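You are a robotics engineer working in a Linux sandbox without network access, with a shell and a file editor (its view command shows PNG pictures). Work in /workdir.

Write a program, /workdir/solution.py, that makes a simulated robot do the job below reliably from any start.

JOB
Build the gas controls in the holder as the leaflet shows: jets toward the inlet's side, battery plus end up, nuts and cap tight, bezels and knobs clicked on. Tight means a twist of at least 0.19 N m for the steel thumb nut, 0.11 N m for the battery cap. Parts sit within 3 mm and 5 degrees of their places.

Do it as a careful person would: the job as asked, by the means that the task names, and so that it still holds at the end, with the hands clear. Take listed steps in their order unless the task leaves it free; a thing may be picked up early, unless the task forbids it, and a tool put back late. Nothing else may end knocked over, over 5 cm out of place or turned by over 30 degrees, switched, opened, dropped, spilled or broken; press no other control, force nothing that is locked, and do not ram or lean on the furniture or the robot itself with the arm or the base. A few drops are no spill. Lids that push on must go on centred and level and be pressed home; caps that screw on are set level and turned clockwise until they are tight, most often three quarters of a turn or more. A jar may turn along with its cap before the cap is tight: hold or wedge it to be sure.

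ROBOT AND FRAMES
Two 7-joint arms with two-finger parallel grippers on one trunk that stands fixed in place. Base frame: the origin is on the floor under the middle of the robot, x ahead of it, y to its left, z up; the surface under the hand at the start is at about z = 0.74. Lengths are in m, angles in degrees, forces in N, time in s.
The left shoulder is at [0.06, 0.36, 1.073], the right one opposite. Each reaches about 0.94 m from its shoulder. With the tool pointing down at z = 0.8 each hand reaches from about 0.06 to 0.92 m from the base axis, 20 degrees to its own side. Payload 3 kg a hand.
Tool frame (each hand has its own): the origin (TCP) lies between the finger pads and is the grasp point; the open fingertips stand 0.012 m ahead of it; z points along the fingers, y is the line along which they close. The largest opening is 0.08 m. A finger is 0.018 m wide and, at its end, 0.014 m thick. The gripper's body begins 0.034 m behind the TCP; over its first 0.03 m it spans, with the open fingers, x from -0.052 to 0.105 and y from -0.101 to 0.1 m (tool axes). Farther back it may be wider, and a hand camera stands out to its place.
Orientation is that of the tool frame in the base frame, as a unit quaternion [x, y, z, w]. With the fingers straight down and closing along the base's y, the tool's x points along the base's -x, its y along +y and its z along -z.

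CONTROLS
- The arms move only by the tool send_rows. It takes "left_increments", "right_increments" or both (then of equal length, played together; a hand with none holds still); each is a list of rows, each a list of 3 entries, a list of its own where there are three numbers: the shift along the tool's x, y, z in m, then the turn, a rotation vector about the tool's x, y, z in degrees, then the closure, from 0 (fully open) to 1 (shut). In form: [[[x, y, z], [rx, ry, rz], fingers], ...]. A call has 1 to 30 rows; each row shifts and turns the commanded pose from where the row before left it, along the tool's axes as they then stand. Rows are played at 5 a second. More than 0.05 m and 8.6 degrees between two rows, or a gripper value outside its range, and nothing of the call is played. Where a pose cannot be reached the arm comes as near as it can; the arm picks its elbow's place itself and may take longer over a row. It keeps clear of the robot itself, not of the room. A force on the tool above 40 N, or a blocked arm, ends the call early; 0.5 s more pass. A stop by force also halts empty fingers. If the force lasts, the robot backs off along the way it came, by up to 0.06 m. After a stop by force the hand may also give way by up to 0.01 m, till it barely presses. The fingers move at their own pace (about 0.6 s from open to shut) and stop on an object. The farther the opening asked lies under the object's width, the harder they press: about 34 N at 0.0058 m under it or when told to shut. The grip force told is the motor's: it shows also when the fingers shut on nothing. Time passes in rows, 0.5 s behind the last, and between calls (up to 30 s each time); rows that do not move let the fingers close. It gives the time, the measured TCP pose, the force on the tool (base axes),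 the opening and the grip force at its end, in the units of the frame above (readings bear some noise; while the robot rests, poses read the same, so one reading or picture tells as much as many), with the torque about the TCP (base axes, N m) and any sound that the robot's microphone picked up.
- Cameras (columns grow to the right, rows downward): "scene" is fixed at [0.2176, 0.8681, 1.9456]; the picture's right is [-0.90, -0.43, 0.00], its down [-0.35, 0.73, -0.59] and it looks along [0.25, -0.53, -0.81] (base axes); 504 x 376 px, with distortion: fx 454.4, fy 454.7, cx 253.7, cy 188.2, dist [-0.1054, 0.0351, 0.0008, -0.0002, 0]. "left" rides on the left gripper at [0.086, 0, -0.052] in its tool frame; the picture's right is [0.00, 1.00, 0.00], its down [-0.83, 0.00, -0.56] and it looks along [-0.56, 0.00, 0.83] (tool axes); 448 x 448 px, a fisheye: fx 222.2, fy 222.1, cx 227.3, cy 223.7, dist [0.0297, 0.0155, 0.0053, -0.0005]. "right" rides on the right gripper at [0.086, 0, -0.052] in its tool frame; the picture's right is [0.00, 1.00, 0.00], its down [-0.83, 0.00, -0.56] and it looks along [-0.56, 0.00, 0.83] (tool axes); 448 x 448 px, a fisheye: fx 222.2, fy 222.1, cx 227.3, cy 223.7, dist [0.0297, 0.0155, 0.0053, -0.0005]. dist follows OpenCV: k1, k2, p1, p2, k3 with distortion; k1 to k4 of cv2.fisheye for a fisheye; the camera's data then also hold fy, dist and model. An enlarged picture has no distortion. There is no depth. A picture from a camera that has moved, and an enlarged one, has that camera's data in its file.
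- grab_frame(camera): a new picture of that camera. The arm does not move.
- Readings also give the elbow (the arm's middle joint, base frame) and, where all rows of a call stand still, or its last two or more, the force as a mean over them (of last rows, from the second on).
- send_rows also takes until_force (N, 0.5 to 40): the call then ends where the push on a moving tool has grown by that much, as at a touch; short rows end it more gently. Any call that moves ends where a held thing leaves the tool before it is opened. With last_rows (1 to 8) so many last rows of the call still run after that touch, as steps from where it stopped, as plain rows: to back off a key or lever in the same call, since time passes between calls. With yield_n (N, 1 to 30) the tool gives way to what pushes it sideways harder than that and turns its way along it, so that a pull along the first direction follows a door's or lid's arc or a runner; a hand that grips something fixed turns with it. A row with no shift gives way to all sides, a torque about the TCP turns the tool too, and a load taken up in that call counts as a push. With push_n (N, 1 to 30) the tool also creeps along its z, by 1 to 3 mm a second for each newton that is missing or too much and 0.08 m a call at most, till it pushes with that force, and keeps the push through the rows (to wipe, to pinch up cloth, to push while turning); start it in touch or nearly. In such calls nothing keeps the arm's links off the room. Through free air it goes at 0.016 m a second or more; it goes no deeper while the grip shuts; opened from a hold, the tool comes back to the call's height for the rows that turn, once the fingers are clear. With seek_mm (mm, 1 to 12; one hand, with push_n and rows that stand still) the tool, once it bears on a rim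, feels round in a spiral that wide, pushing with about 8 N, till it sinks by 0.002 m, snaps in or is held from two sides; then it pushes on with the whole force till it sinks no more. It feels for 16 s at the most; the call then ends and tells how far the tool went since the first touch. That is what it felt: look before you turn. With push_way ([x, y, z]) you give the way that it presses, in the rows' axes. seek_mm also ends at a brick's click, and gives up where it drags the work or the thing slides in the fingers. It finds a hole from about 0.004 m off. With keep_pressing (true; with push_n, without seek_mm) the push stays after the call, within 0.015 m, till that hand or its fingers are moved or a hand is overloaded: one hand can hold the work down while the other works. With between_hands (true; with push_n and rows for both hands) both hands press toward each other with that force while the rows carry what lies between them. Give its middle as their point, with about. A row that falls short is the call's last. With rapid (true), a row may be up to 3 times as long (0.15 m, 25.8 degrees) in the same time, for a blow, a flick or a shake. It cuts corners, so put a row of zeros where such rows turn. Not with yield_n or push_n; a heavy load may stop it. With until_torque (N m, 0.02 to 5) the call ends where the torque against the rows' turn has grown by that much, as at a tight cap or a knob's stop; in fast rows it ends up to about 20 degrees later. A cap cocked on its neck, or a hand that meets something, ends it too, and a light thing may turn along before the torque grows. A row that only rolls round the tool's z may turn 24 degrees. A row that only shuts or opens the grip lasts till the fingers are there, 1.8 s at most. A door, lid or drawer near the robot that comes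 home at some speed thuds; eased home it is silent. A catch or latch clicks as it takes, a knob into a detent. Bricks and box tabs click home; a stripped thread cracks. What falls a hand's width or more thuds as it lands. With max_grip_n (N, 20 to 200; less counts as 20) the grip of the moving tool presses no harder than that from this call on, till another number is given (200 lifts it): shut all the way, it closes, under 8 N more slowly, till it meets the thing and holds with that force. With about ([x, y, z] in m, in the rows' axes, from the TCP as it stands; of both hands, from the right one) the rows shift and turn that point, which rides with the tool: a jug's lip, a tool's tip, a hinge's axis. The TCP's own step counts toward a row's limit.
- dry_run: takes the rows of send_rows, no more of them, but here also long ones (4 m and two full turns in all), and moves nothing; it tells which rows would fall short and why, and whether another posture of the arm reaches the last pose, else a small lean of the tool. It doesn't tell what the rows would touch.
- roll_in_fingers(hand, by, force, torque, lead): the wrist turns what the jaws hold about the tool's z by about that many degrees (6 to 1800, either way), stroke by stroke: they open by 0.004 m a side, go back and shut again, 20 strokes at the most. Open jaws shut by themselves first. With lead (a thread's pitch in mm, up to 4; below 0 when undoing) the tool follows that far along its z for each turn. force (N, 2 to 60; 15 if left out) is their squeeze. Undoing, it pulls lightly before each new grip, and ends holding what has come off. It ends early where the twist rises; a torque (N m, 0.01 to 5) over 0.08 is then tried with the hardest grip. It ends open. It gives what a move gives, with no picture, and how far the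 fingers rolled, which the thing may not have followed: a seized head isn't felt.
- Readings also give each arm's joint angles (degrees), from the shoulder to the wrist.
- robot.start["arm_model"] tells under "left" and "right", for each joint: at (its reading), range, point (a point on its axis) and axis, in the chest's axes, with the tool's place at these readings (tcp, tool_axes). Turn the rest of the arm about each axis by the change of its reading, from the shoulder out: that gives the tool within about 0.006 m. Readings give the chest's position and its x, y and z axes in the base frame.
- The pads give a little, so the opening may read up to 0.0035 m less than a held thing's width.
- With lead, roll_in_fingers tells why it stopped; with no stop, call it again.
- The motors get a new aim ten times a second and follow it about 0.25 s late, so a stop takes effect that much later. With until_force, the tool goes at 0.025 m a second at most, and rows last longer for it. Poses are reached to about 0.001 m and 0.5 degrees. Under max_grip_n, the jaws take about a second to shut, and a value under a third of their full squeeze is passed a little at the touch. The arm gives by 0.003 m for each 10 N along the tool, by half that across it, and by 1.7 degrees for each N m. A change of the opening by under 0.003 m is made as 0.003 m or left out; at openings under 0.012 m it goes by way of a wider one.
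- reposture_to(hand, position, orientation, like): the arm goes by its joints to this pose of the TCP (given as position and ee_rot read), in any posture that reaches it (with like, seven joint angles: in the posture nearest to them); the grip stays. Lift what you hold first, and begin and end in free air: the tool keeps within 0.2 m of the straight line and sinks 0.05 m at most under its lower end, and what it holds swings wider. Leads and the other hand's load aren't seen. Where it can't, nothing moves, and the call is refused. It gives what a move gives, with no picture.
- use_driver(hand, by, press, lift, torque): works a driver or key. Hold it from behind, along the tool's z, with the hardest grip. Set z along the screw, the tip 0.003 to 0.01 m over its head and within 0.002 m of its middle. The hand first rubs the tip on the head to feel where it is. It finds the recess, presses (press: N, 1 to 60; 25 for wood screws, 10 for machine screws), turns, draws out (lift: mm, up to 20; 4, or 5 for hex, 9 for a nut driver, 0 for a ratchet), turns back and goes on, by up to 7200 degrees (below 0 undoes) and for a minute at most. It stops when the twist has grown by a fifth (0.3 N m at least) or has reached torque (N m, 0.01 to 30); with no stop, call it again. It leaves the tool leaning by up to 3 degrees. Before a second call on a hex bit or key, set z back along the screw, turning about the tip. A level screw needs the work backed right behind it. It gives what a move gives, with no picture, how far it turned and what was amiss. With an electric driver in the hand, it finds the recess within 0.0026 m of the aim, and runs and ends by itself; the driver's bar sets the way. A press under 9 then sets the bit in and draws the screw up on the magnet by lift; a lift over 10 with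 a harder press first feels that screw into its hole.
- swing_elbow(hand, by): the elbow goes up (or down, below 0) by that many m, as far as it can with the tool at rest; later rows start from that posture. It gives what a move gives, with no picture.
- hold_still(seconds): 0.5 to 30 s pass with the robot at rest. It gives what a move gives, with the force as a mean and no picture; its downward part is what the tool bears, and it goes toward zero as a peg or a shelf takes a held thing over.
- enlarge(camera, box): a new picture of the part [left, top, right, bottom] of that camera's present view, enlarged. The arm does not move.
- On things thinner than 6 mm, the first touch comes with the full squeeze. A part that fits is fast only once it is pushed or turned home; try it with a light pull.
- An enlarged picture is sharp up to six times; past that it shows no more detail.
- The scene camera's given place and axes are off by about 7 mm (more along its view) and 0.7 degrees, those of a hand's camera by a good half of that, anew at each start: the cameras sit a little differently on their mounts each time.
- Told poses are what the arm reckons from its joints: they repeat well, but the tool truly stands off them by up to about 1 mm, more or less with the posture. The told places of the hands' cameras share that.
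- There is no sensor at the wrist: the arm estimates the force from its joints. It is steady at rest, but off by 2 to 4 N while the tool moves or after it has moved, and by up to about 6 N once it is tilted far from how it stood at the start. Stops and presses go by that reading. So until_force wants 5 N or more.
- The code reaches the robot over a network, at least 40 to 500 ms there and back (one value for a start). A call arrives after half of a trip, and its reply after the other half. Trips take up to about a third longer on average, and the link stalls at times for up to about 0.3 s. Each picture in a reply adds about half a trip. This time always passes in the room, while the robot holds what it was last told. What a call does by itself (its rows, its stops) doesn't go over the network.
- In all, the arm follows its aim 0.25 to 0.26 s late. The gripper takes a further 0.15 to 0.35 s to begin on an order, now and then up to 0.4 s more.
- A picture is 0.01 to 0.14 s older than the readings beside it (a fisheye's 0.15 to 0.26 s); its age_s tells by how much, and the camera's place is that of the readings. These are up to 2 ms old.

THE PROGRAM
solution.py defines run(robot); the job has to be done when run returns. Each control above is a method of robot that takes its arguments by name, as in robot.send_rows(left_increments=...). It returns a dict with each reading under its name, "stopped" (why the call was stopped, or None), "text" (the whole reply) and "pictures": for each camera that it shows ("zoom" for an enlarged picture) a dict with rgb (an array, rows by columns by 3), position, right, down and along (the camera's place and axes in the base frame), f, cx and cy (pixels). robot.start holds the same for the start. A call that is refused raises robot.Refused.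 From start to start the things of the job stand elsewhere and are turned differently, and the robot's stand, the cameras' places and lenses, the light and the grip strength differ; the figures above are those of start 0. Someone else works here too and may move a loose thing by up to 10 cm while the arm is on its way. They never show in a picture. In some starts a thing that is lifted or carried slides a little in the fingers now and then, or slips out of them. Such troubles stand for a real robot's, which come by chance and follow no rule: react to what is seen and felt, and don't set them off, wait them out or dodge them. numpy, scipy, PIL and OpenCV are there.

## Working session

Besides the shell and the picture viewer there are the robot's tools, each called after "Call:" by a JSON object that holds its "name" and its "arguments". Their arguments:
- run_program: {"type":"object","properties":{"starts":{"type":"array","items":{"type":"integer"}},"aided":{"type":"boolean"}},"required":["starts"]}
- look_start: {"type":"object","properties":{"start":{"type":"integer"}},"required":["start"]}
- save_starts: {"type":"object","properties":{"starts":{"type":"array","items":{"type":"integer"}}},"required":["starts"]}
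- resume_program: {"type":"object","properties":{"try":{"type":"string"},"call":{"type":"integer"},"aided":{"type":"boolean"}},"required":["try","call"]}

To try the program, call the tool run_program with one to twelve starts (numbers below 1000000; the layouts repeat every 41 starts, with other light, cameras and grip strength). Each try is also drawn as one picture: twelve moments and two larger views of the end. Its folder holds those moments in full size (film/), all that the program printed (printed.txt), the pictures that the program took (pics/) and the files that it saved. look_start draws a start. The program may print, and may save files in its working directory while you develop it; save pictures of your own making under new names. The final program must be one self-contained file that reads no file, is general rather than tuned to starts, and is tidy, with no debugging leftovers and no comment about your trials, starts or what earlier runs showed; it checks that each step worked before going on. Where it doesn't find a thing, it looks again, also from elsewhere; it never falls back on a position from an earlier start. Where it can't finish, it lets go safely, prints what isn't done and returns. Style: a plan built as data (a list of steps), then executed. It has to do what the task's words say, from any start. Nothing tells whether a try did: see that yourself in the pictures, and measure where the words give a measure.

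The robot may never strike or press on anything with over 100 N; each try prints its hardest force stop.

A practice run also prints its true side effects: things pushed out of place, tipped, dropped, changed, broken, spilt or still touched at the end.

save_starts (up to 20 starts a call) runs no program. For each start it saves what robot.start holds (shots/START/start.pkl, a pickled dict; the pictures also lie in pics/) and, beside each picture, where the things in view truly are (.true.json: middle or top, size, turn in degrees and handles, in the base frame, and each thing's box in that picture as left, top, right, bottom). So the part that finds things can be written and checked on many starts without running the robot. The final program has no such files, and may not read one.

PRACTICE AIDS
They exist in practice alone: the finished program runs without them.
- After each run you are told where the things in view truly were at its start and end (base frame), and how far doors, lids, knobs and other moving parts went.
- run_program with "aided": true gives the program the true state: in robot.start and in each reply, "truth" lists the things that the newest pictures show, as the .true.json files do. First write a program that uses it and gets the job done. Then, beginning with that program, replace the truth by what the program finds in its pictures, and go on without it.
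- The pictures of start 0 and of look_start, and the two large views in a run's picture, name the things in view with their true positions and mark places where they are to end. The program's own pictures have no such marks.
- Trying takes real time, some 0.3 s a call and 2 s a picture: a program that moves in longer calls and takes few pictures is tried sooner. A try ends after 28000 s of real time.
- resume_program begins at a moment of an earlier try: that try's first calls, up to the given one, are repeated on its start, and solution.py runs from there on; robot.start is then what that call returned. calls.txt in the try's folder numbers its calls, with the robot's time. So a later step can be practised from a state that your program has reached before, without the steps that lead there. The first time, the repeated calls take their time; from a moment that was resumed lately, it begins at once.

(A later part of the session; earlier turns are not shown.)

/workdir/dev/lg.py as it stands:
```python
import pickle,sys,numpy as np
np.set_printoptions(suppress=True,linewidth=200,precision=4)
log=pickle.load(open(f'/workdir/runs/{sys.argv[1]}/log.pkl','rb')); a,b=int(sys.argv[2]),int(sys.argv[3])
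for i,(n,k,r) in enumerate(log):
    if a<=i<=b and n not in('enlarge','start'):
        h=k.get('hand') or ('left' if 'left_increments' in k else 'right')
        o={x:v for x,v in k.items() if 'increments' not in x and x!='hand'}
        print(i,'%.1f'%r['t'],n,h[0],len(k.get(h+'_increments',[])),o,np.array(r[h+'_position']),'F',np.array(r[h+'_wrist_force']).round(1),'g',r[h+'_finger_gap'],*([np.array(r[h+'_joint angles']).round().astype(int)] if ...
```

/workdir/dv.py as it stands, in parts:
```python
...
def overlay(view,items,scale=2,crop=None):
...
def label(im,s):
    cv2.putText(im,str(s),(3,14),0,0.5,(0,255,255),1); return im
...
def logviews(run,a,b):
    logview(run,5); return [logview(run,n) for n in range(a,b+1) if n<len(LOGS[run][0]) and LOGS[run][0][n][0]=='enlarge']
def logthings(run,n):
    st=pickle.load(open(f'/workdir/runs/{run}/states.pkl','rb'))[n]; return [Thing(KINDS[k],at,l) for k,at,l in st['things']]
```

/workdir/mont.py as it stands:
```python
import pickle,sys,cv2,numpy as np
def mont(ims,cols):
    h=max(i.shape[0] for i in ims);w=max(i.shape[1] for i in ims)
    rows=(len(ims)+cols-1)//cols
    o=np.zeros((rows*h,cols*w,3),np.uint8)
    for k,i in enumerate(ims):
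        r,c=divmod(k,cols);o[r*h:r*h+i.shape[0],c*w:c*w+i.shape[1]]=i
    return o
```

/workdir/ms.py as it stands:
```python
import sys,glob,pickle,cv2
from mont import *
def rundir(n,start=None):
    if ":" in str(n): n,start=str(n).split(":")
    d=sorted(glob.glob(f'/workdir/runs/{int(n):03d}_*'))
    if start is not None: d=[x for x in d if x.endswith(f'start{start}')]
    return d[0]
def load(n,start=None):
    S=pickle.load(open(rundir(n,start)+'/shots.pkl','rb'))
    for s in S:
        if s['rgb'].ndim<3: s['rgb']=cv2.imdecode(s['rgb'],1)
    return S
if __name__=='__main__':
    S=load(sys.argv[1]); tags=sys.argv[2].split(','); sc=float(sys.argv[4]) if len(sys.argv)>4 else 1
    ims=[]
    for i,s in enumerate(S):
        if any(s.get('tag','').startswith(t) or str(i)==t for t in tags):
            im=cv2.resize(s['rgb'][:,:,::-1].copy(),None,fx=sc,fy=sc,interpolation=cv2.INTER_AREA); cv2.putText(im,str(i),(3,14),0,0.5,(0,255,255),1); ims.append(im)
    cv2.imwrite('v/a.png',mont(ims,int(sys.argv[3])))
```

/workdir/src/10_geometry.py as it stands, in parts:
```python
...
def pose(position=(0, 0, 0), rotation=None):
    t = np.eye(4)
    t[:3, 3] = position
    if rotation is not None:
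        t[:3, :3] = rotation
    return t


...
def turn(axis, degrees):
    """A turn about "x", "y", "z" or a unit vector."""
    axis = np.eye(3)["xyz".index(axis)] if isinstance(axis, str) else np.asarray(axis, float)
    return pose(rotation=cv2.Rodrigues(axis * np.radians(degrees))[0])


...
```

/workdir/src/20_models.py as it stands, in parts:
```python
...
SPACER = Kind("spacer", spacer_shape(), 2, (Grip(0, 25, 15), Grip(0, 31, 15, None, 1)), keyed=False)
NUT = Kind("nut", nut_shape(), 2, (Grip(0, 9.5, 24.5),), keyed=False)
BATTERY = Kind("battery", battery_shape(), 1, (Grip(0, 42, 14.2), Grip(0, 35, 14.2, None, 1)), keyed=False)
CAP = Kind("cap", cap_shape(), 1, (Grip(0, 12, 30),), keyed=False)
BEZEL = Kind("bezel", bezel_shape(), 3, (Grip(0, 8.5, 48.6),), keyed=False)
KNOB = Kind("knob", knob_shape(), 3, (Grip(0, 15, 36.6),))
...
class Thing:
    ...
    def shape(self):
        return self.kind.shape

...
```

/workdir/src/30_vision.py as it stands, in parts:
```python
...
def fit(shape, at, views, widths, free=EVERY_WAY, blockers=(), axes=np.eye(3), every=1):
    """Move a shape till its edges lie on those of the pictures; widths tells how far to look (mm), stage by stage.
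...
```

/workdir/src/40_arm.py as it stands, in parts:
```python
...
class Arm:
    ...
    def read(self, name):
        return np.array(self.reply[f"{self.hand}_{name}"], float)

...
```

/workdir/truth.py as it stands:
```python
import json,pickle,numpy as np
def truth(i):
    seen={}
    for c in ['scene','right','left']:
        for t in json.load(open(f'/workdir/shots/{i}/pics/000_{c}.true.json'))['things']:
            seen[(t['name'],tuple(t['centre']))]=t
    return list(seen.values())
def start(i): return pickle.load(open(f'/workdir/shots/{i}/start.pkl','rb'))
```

```bash
cd /workdir && cut -c1-300 runs/018_start26/full.txt 
```

```text
MARK 363 t 0
== 363 fit knob 1 right cost 0.6 from [ 0.437 -0.09   0.754] tilt 0 hold [ 0.  0. 18.] slant 0 yaw 46 lean 0 -> [0.589 0.091 0.853] yaw 30 lean 0
370 aim [-1.88 -1.38 -0.5 ] mm [0. 0. 0.] deg sup 0.46
374 measure knob [ 0.4373 -0.0901  0.7535] tilt 1.4 sup 0.57 like 0.97 [ 0.1   0.06 -0.44] mm [ 1.07 -0.94 -1.33] deg
378 grasp right err [-0.16 -0.07 -0.1 ] mm [ 0.02  0.26 -0.26] deg
383 load gap 37.4 sup 0.68 d [-0.62  0.59 -0.29] [ 0.   -0.14  2.14]
387 entry at [ 0.05 -0.31 17.19] F [ 1.7 -1.   2.5] T [0.24 0.15 0.13] gap 0.0374 []
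388 p7 at [ 0.15 -0.21  4.09] F [ 0.6 -0.7  3.2] T [0.08 0.2  0.12] gap 0.0374 ['stop 13 (right hand): fo']
389 p12 at [0.55 0.29 4.09] F [-0.3 -1.1  4.2] T [ 0.11 -0.07  0.  ] gap 0.0374 ["stop 8 (right hand): force's line, as far along as the tool got"]
390 p20 at [0.35 0.59 1.99] F [ 1.  -0.3  2.8] T [0.2  0.01 0.04] gap 0.0374 ['heard: snap', "stop 15 (right hand): force's line, as far along as the tool got"]
391 p30 at [ 1.55  1.29 -0.31] F [-3.4 -4.3 29.3] T [ 0.07  0.26 -0.05] gap 0.0376 []
397 measure knob [0.5876 0.0936 0.8506] tilt 0.7 sup 0.52 like 0.97 [-0.9   0.5   3.24] mm [ 0.66 -0.24  0.84] deg
397 placed knob 1 [-0.85  0.26  3.23] mm [0.   0.   1.27] deg
MARK 397 t 57
== 397 fit knob 2 right cost 2.1 from [ 0.697 -0.484  0.752] tilt 4 hold [ 0.   0.  20.5] slant 0 yaw -83 lean 4 -> [0.586 0.012 0.856] yaw 59 lean 0
401 aim [-0.24 -0.1  -0.95] mm [0. 0. 0.] deg sup 0.50
405 measure knob [ 0.6973 -0.485   0.7543] tilt 3.7 sup 0.49 like 0.95 [-0.78  0.75  2.18] mm [ 2.37  0.19 -0.26] deg
409 grasp right err [ 0.15 -0.71 -0.15] mm [-0.22 -0.1   0.05] deg
414 load gap 37.3 sup 0.66 d [-0.39  0.72  0.04] [ 0.01  3.94 -0.97]
418 entry at [-0.31  0.52 16.78] F [ 1.5 -1.   1.7] T [0.19 0.33 0.  ] gap 0.0373 []
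419 p7 at [0.39 0.62 4.38] F [ 0.5 -0.4  2.9] T [-0.02  0.11 -0.05] gap 0.0373 ['stop 12 (right hand): fo']
420 p12 at [0.39 0.22 4.38] F [ 1.4 -0.4  2.7] T [0.05 0.45 0.03] gap 0.0373 ["stop 8 (right hand): force's line, as far along as the tool got"]
421 p20 at [0.89 0.22 2.68] F [ 1.6 -0.4  1.7] T [0.03 0.32 0.08] gap 0.0373 ['heard: snap', "stop 13 (right hand): force's line, as far along as the tool got"]
422 p30 at [0.89 0.52 2.58] F [2.2 0.2 2.3] T [0.17 0.23 0.02] gap 0.0373 ["stop 17 (right hand): force's line, as far along as the tool got"]
428 measure knob [0.5866 0.0124 0.8504] tilt 0.4 sup 0.54 like 0.97 [0.07 0.2  3.02] mm [-0.2   0.4   0.72] deg
428 placed knob 2 [0.14 0.24 2.99] mm [ 0.   -0.    0.34] deg
MARK 428 t 113
== 428 relocate knob right cost 3.0 from [ 0.771 -0.443  0.76 ] tilt 34 hold [ 0.9 -2.9 19.6] slant -15.0 yaw -1 lean 19 -> [0.377 0.174 0.759] yaw 60 lean 15
432 measure knob [ 0.7714 -0.4432  0.7612] tilt 33.2 sup 0.50 like 0.97 [0.64 0.51 0.92] mm [ 0.95 -0.17 -0.99] deg
436 grasp right err [ 0.38 -0.18  0.17] mm [ 0.32  0.01 -0.07] deg
447 measure knob [0.3785 0.1781 0.7542] tilt 0.4 sup 0.48 like 0.97 [-0.95 -1.31  1.43] mm [0.16 0.33 3.18] deg
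MARK 447 t 149
== 447 fit knob 3 right cost 0.5 from [0.379 0.178 0.754] tilt 0 hold [ 0.  0. 18.] slant 0 yaw 61 lean 0 -> [ 0.588 -0.069  0.852] yaw 15 lean 0
451 aim [-1.72 -0.71  0.41] mm [0. 0. 0.] deg sup 0.46
455 measure knob [0.3781 0.1784 0.754 ] tilt 0.6 sup 0.53 like 0.96 [-0.7   0.02 -0.19] mm [ 0.46  0.33 -1.19] deg
459 grasp right err [0.38 0.28 0.21] mm [ 0.02 -0.26 -0.06] deg
464 load gap 36.6 sup 0.71 d [ 0.    0.53 -0.18] [0.06 0.11 1.96]
468 entry at [-0.55  0.48 16.8 ] F [ 1.3 -0.4  3.6] T [ 0.15  0.28 -0.03] gap 0.0366 []
469 p7 at [-0.15  0.28  3.5 ] F [ 1.4 -0.3  1.8] T [ 0.02  0.09 -0.09] gap 0.0366 ['stop 14 (right hand): fo']
470 p12 at [0.15 0.48 3.5 ] F [ 2.5 -0.4  3.2] T [0.1  0.25 0.11] gap 0.0366 ["stop 8 (right hand): force's line, as far along as the tool got"]
471 p20 at [0.15 0.18 2.4 ] F [1.6 0.2 3.1] T [-0.11  0.24  0.04] gap 0.0366 ['heard: snap', "stop 12 (right hand): force's line, as far along as the tool got"]
472 p30 at [0.35 0.98 0.1 ] F [ 2.6 -0.4 -0.2] T [0.16 0.1  0.01] gap 0.0366 ["stop 18 (right hand): force's line, as far along as the tool got"]
478 measure knob [ 0.5872 -0.0672  0.8503] tilt 0.3 sup 0.51 like 0.97 [-0.46 -0.07  2.72] mm [ 0.31 -0.02  2.65] deg
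478 placed knob 3 [-0.42 -0.13  2.65] mm [ 0.   -0.    3.08] deg
MARK 478 t 221
```

View /workdir/v/a.png

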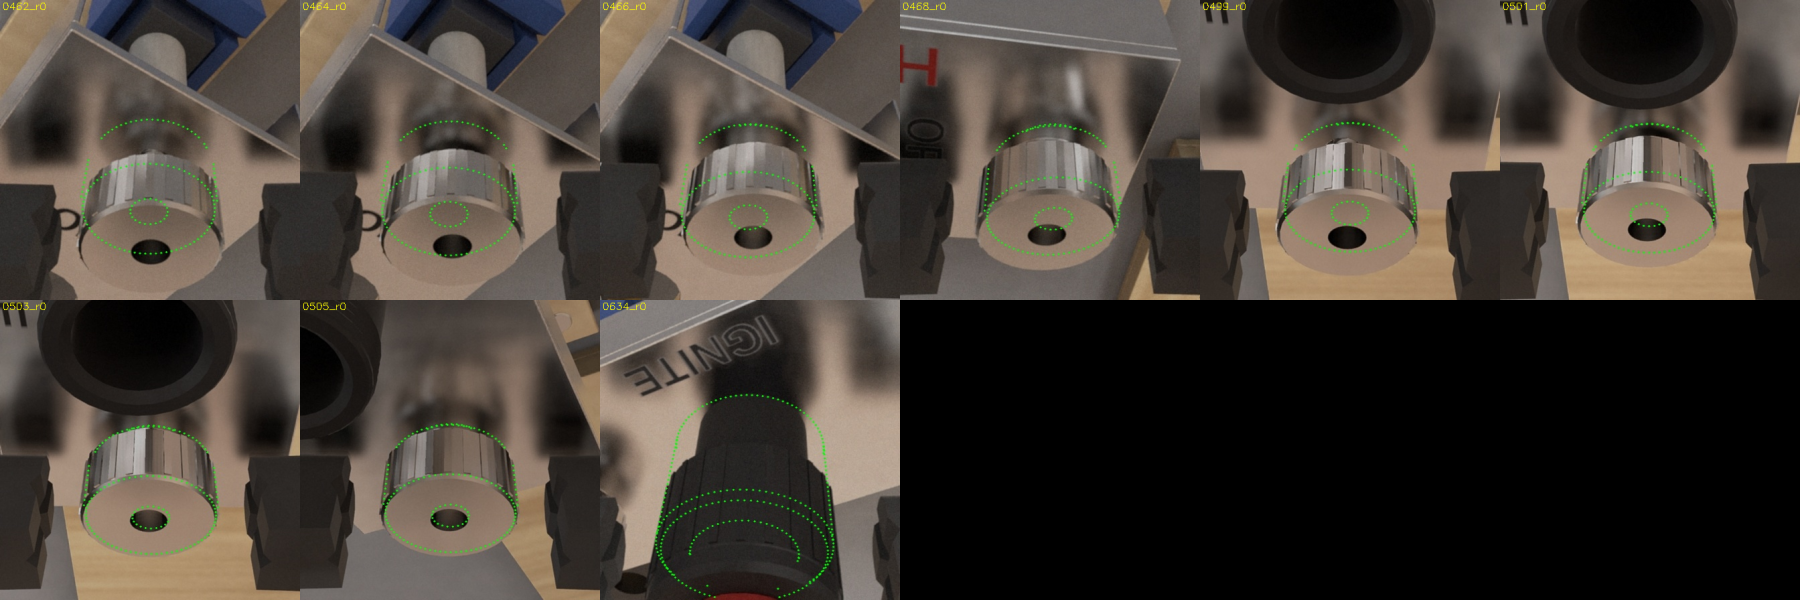

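```bash
cd /workdir
cat > /tmp/t.py <<'E'
from dv import *
run='016_start26'
T=logthings(run,137)
vs=logviews(run,1,137)
wide=[v for v in vs if v.f<330]
print([(v.n,round(v.f)) for v in vs])
ims=[label(overlay(v,[(t.shape,t.at) for t in T],1),v.n) for v in vs if v.n>60 and v.f<500]
cv2.imwrite('v/a.png',mont(ims,4))
E
./py /tmp/t.py
```

```text
[(3, 285), (5, 530), (7, 843), (9, 893), (11, 974), (13, 661), (15, 935), (17, 974), (19, 623), (22, 530), (24, 843), (26, 893), (28, 974), (30, 661), (32, 935), (34, 974), (36, 623), (41, 394), (43, 360), (45, 360), (49, 394), (54, 384), (58, 351), (60, 351), (62, 384), (65, 391), (66, 1355), (67, 1269), (69, 1644), (70, 1671), (72, 358), (73, 1246), (74, 1201), (76, 1661), (77, 1621), (79, 358), (80, 1230), (82, 1651), (84, 391), (85, 1236), (86, 1298), (88, 1328), (89, 1671), (92, 381), (93, 1267), (94, 1212), (95, 1315), (96, 1113), (100, 1440), (101, 1579), (102, 1634), (103, 1412), (105, 348), (106, 1081), (107, 1337), (108, 1026), (109, 871), (110, 1339), (114, 1511), (115, 1671), (116, 1461), (117, 1317), (118, 1671), (120, 348), (121, 916), (122, 1344), (123, 1273), (124, 1062), (125, 1028), (126, 872), (128, 1344), (129, 1671), (130, 1671), (131, 1483), (133, 381), (134, 1286), (135, 1284), (137, 1668)]
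```

View /workdir/v/a.png

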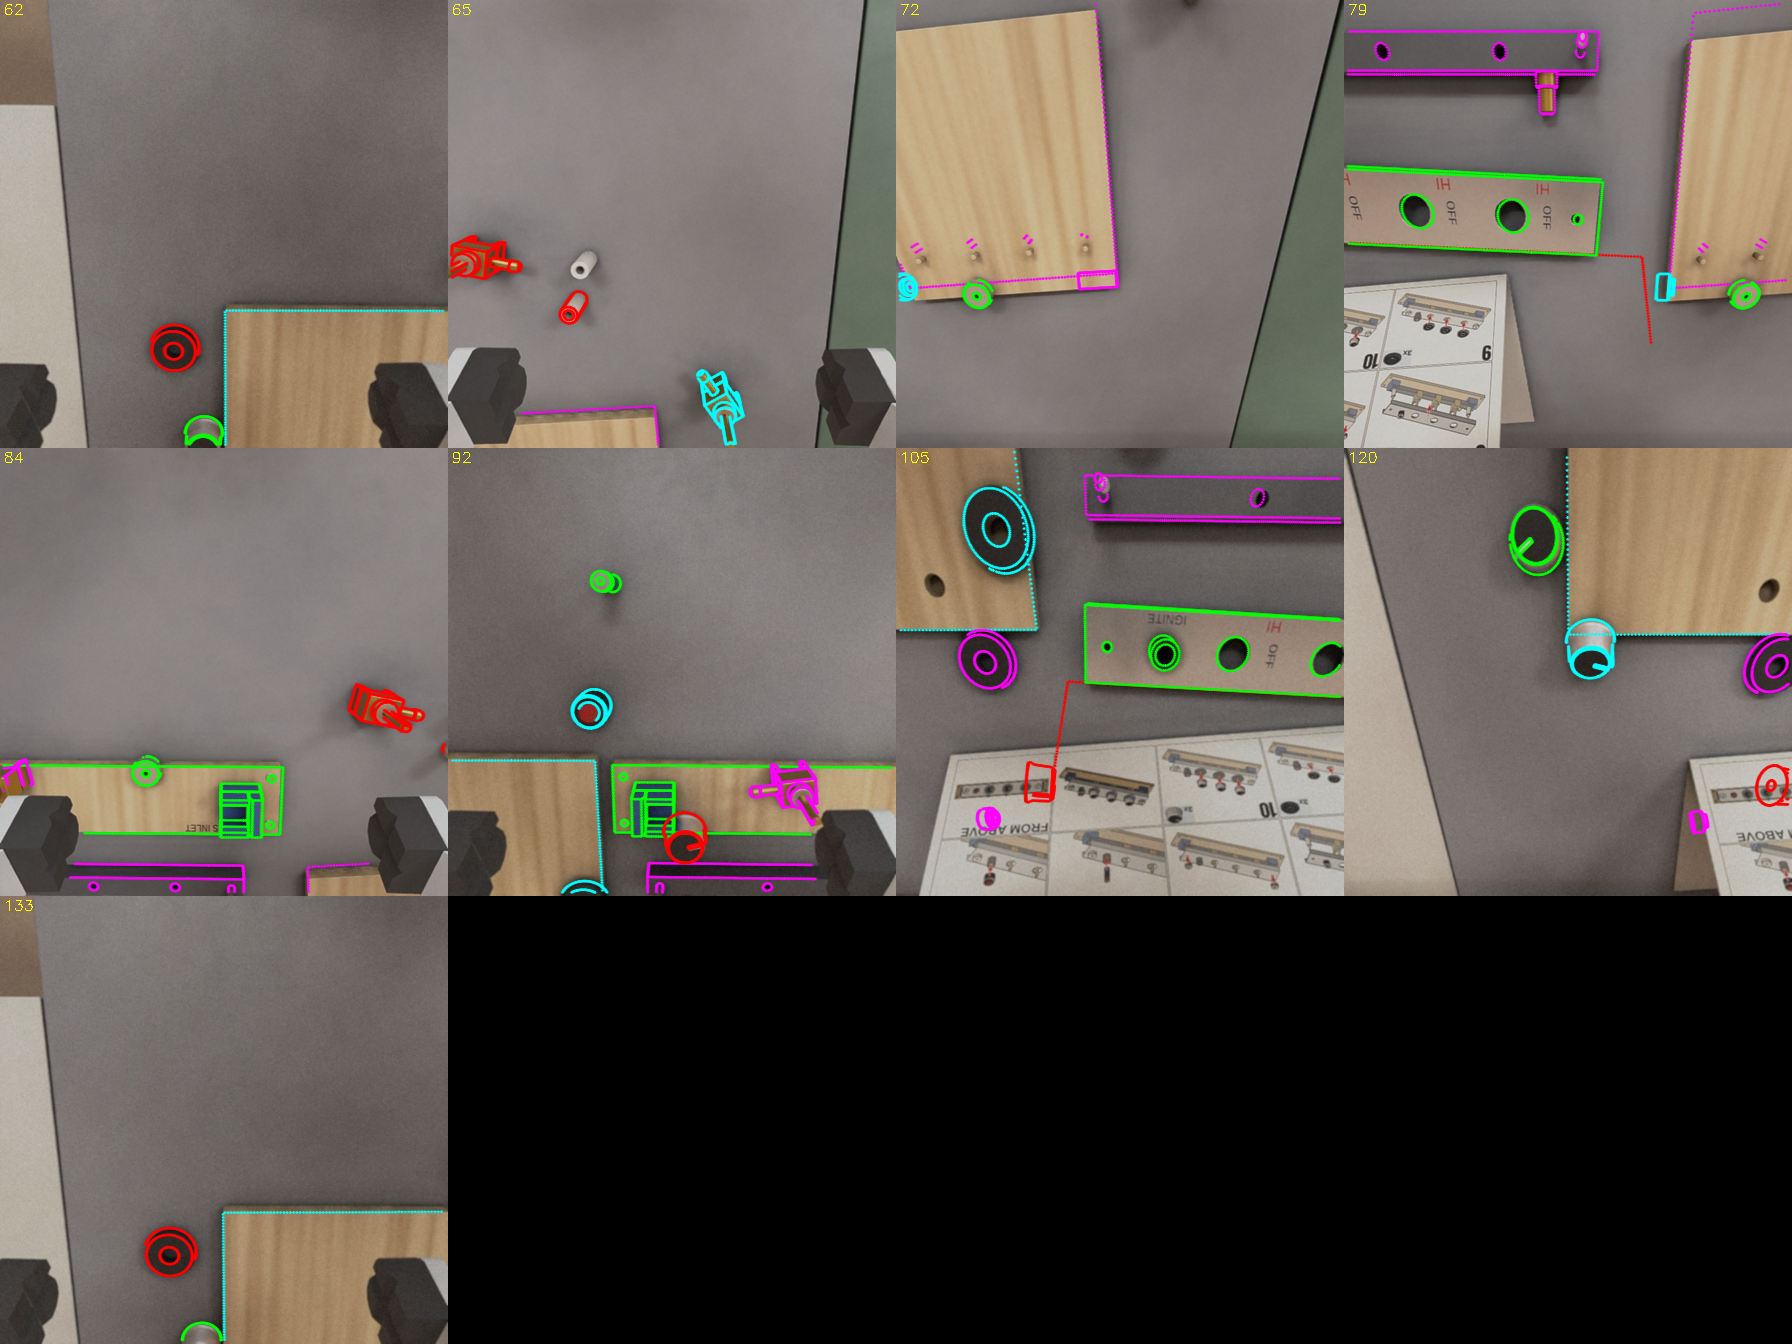

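```bash
cd /workdir && for n in 458 534 664 702 737; do ./py dev/lg.py 017_start26 $n $((n+1)) t | grep -v "^left_\|^right_\|^chest\|^t:\|joints allow" | cut -c1-330 | grep -v "^stopped in"; done; cat > /tmp/t.py <<'E'
from truth import truth
import numpy as np
print(sorted({t['foot_top_z'][0] for s in range(30) for t in truth(s) if t['name']=='control strip'}))
for s in range(30):
    t=[t for t in truth(s) if t['name']=='control strip'][0]; a=np.radians(t['yaw']); u=np.array([np.cos(a),np.sin(a)]); c=np.array(t['centre'][:2])
    tube=c+0.114*u
    d=min(np.linalg.norm(tube-[0.06,y]) for y in (0.36,-0.36))
    far=max((min(np.linalg.norm(np.array(t['centre'][:2])-[0.06,y]) for y in (0.36,-0.36)),t['name'],t['tilt']) for t in truth(s) if t['name'] not in('control strip','gas manifold'))
    m=[t for t in truth(s) if t['name']=='gas manifold'][0]
    print(s,'tube %.3f'%d,'manifold %.3f'%min(np.linalg.norm(np.array(m['centre'][:2])-[0.06,y]) for y in (0.36,-0.36)),'far %.3f %s %d'%far, end=' | ' if s%2==0 else '\n')
E
./py /tmp/t.py
```

```text
458 990.6 send_rows r 5 {'push_n': 10, 'seek_mm': 3} [0.5874 0.1497 0.849 ] F [-2.2 -1.5  2.7] g 0.0238 stopped in row 5 (right hand): it sank and bears again, or is held from two sides; the commanded pose is now the measured one t: 990.6
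the right tool went since the first touch: [-0.0009, 0.0013, -0.0029]
459 991.8 send_rows r 2 {} [0.588  0.1495 0.8495] F [-1.1  0.6 -4.4] g 0.0238  t: 991.8
534 1508.2 send_rows l 5 {'push_n': 10, 'seek_mm': 3} [ 0.5854 -0.1266  0.8621] F [ 2.6 -2.6  4.3] g 0.0133  t: 1508.2
the left tool went since the first touch: [-0.0021, -0.0004, 0.0002]
535 1509.4 send_rows l 2 {} [ 0.5847 -0.1258  0.8625] F [ 3.5 -2.2  0.3] g 0.0133  t: 1509.4
664 1858.8 send_rows r 5 {'push_n': 10, 'seek_mm': 3} [0.5875 0.0937 0.8394] F [ 0.  -2.7  3.1] g 0.0458 stopped in row 5 (right hand): it sank and bears again, or is held from two sides; the commanded pose is now the measured one t: 1858.8
the right tool went since the first touch: [0.0002, -0.0004, -0.0039]
665 1860.0 send_rows r 2 {} [0.5878 0.094  0.8428] F [ 0.2 -1.2  0. ] g 0.0458  t: 1860.0
702 1945.1 send_rows r 5 {'push_n': 10, 'seek_mm': 3} [0.5866 0.0111 0.8395] F [3.8 1.4 2.5] g 0.0458 stopped in row 5 (right hand): it sank and bears again, or is held from two sides; the commanded pose is now the measured one t: 1945.1
the right tool went since the first touch: [-0.0014, -0.0016, -0.0024]
703 1946.3 send_rows r 2 {} [0.5865 0.0102 0.8414] F [2.5 1.  0.5] g 0.0458  t: 1946.3
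737 2027.5 send_rows r 5 {'push_n': 10, 'seek_mm': 3} [0.5877 0.0136 0.8394] F [ 1.3 -3.   2.7] g 0.0458 stopped in row 5 (right hand): it sank and bears again, or is held from two sides; the commanded pose is now the measured one t: 2027.5
the right tool went since the first touch: [0.0004, 0.0003, -0.0035]
738 2028.6 send_rows r 2 {} [0.5878 0.0139 0.8418] F [ 1.2 -4.5  1.1] g 0.0458  t: 2028.6
[0.74]
0 tube 0.862 manifold 0.737 far 0.782 gas valve 0 | 1 tube 0.879 manifold 0.801 far 0.856 black bezel 0
2 tube 0.740 manifold 0.659 far 0.689 steel thumb nut 0 | 3 tube 0.745 manifold 0.690 far 0.723 small silver knob 0
4 tube 0.805 manifold 0.664 far 0.772 white spacer 0 | 5 tube 0.799 manifold 0.779 far 0.805 white spacer 0
6 tube 0.828 manifold 0.754 far 0.767 steel thumb nut 0 | 7 tube 0.745 manifold 0.598 far 0.769 teal battery 0
8 tube 0.803 manifold 0.766 far 0.804 small silver knob 0 | 9 tube 0.759 manifold 0.614 far 0.721 black bezel 0
10 tube 0.775 manifold 0.705 far 0.775 black bezel 0 | 11 tube 0.763 manifold 0.636 far 0.733 small silver knob 0
12 tube 0.766 manifold 0.666 far 0.728 small silver knob 0 | 13 tube 0.728 manifold 0.633 far 0.699 small silver knob 0
14 tube 0.751 manifold 0.714 far 0.838 teal battery 0 | 15 tube 0.778 manifold 0.464 far 0.792 small silver knob 0
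16 tube 0.837 manifold 0.748 far 0.857 small silver knob 0 | 17 tube 0.821 manifold 0.715 far 0.821 teal battery 0
18 tube 0.813 manifold 0.376 far 0.806 black bezel 0 | 19 tube 0.702 manifold 0.649 far 0.697 black bezel 0
20 tube 0.850 manifold 0.731 far 0.830 small silver knob 0 | 21 tube 0.748 manifold 0.613 far 0.701 gas valve 0
22 tube 0.709 manifold 0.663 far 0.640 black bezel 0 | 23 tube 0.687 manifold 0.643 far 0.729 gas valve 90
24 tube 0.736 manifold 0.702 far 0.737 teal battery 0 | 25 tube 0.855 manifold 0.808 far 0.846 black bezel 0
26 tube 0.749 manifold 0.720 far 0.793 steel thumb nut 0 | 27 tube 0.873 manifold 0.515 far 0.878 gas valve 0
28 tube 0.867 manifold 0.784 far 0.890 teal battery 0 | 29 tube 0.780 manifold 0.711 far 0.752 small silver knob 0
```

```bash
cd /workdir
cat > dev/sets.py <<'E'
from dv import *
import re
def sets(kindname, runs=('016_start9','016_start26','017_start26','018_start26','013_start20','015_start20')):
    out=[]
    for run in runs:
        L=open(f'runs/{run}/full.txt').read().split('\n')
        for k,l in enumerate(L):
            m=re.match(r'(\d+) measure (\w+) \[(.*?)\] tilt ([\d.]+)',l)
            if m and m[2]==kindname and float(m[4])<6:
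                n=int(m[1]); vs=logviews(run,n-4,n)[-2:]; c=np.array(m[3].split(),float)
                if len(vs)==2 and (c[2]<0.785 or kindname=='valve'): out.append((run,n,vs,c))
    return out
def flatfit(shape,vs,c,spin=None,free=(0,1,2)):
    best=None
    for s in ([0] if spin is None else spin):
        at=pose(c)@turn('z',s)@pose(-shape.middle); r=fit(shape,at,vs,(2,1,0.5,0.3),free)
        if best is None or r[1]>best[1]: best=r
    return best
E
cat > /tmp/t.py <<'E'
from dev.sets import *
ims=[]
for k in (NUT,BEZEL,KNOB,CAP,SPACER,BATTERY):
    S=sets(k.name); print(k.name,len(S))
    for run,n,vs,c in S[:1]+S[-1:]:
        at,s=flatfit(k.shape,vs,c,range(0,360,15) if k is KNOB else None,(0,1,2,5) if k is KNOB else (0,1,2))
        print(run,n,at[:3,3],s)
    for v in vs: ims.append(overlay(v,[(k.shape,at)],2,600))
cv2.imwrite('v/a.png',mont(ims[:6],3)); cv2.imwrite('v/b.png',mont(ims[6:],3))
E
./py /tmp/t.py
```

```text
Traceback (most recent call last):
  File "/tmp/t.py", line 4, in <module>
    S=sets(k.name); print(k.name,len(S))
  File "/workdir/dev/sets.py", line 6, in sets
    L=open(f'runs/{run}/full.txt').read().split('\n')
      ~~~~^^^^^^^^^^^^^^^^^^^^^^^^
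FileNotFoundError: [Errno 2] No such file or directory: 'runs/013_start20/full.txt'
```

View /workdir/v/a.png

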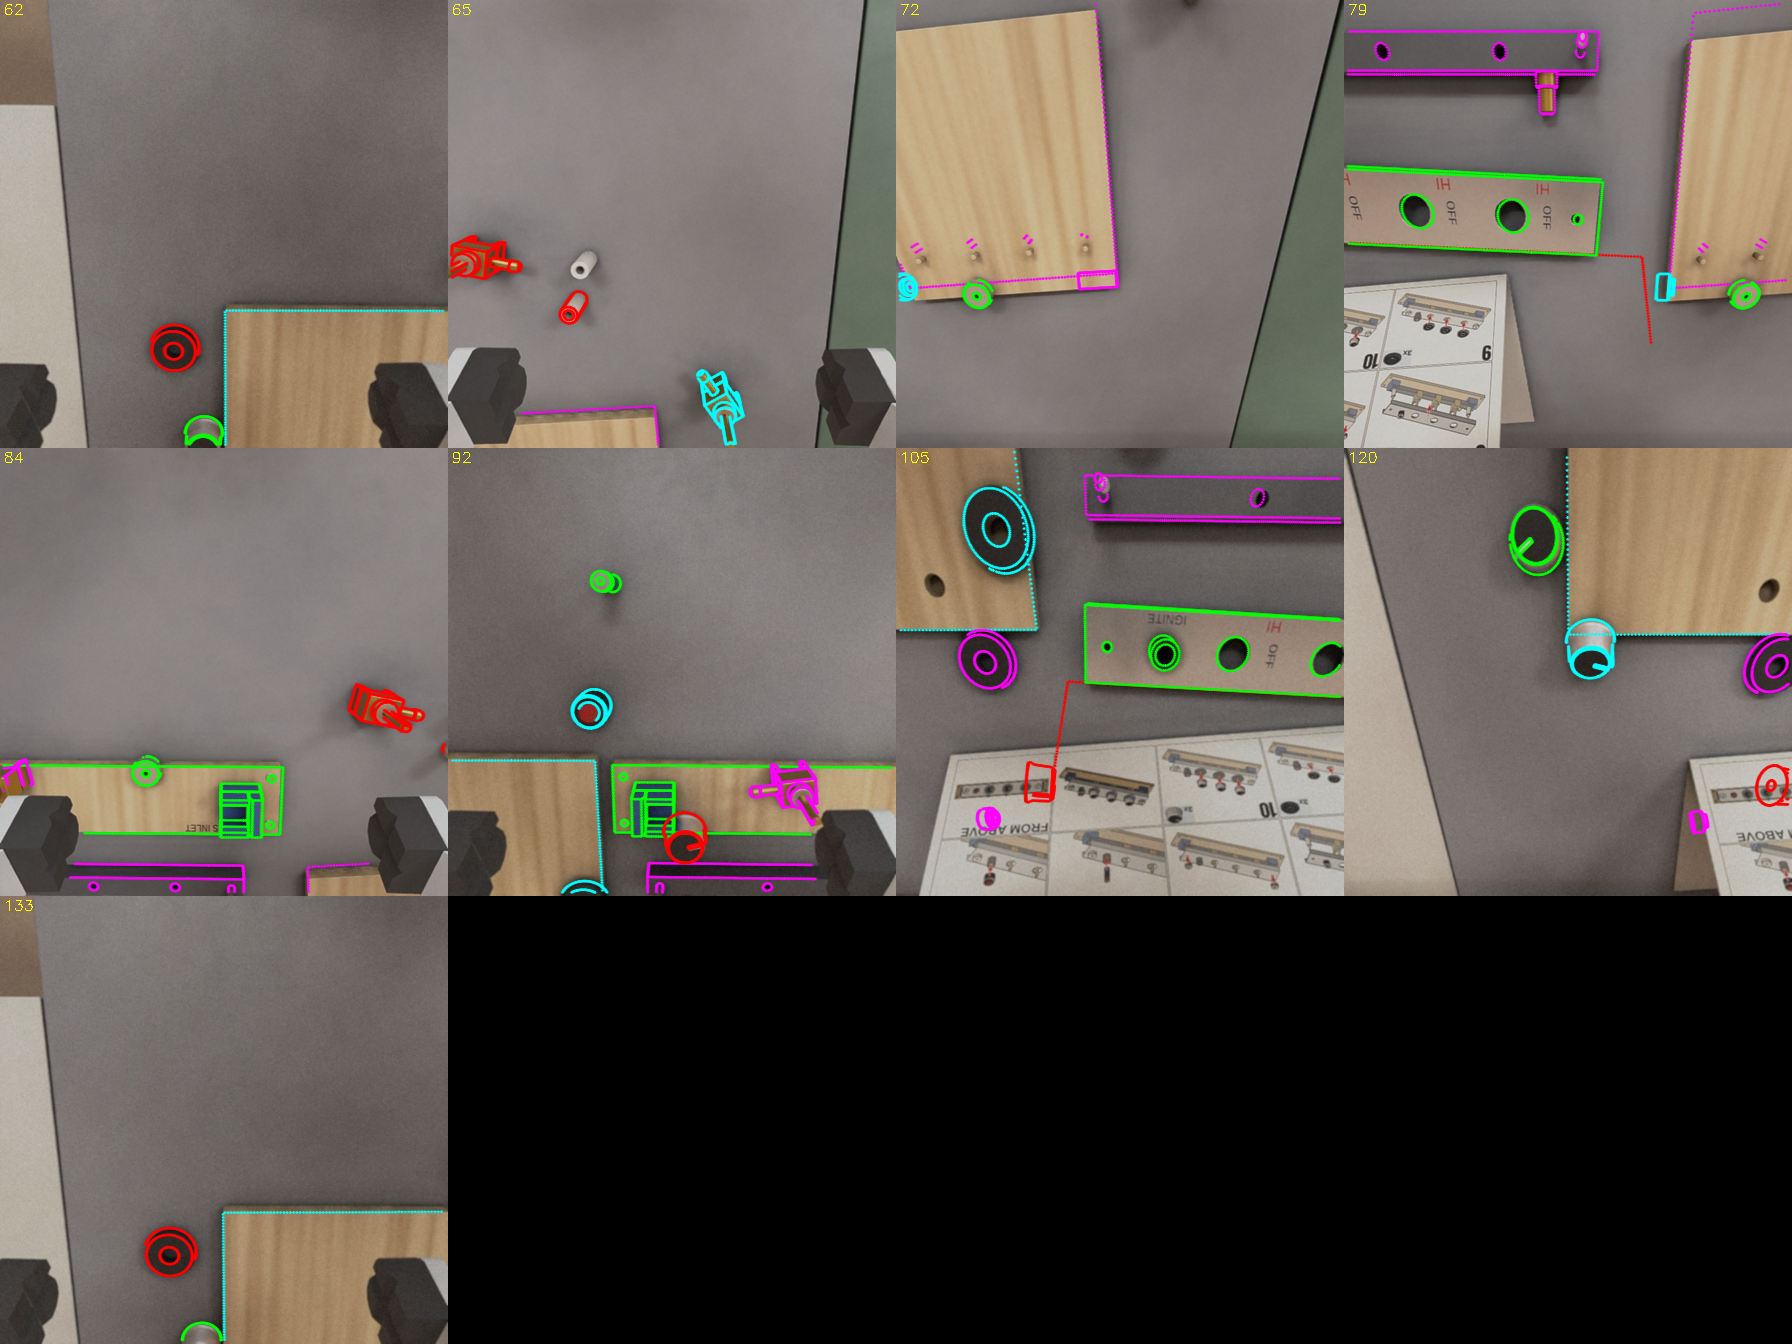

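```bash
cd /workdir && sed -i "s/'013_start20',//" dev/sets.py && sed -i 's/overlay(v,\[(k.shape,at)\],2,600)/overlay(v,[(k.shape,at)],1.5,480)/' /tmp/t.py && ./py /tmp/t.py
```

```text
nut 6
016_start9 129 [0.5369 0.1593 0.7522] 0.6931670804987442
017_start26 483 [0.8499 0.3036 0.7547] 0.7808131322132602
bezel 5
016_start9 260 [ 0.3288 -0.1808  0.74  ] 0.629451444675585
017_start26 722 [ 0.6955 -0.247   0.754 ] 0.47245101287959146
knob 6
016_start26 162 [ 0.6216 -0.1492  0.7531] 0.531498495274283
018_start26 455 [0.378  0.1784 0.7408] 0.5590033871248339
cap 1
017_start26 618 [ 0.4995 -0.2331  0.7401] 0.6380290917631041
017_start26 618 [ 0.4995 -0.2331  0.7401] 0.6380290917631041
spacer 20
016_start9 297 [0.7629 0.4382 0.7401] 0.8474340812467215
017_start26 371 [0.5005 0.3616 0.7405] 0.8277639699386815
battery 5
017_start26 519 [ 0.3932 -0.2144  0.7399] 0.8069885591411206
017_start26 589 [ 0.3911 -0.215   0.7398] 0.8368586689608328
```

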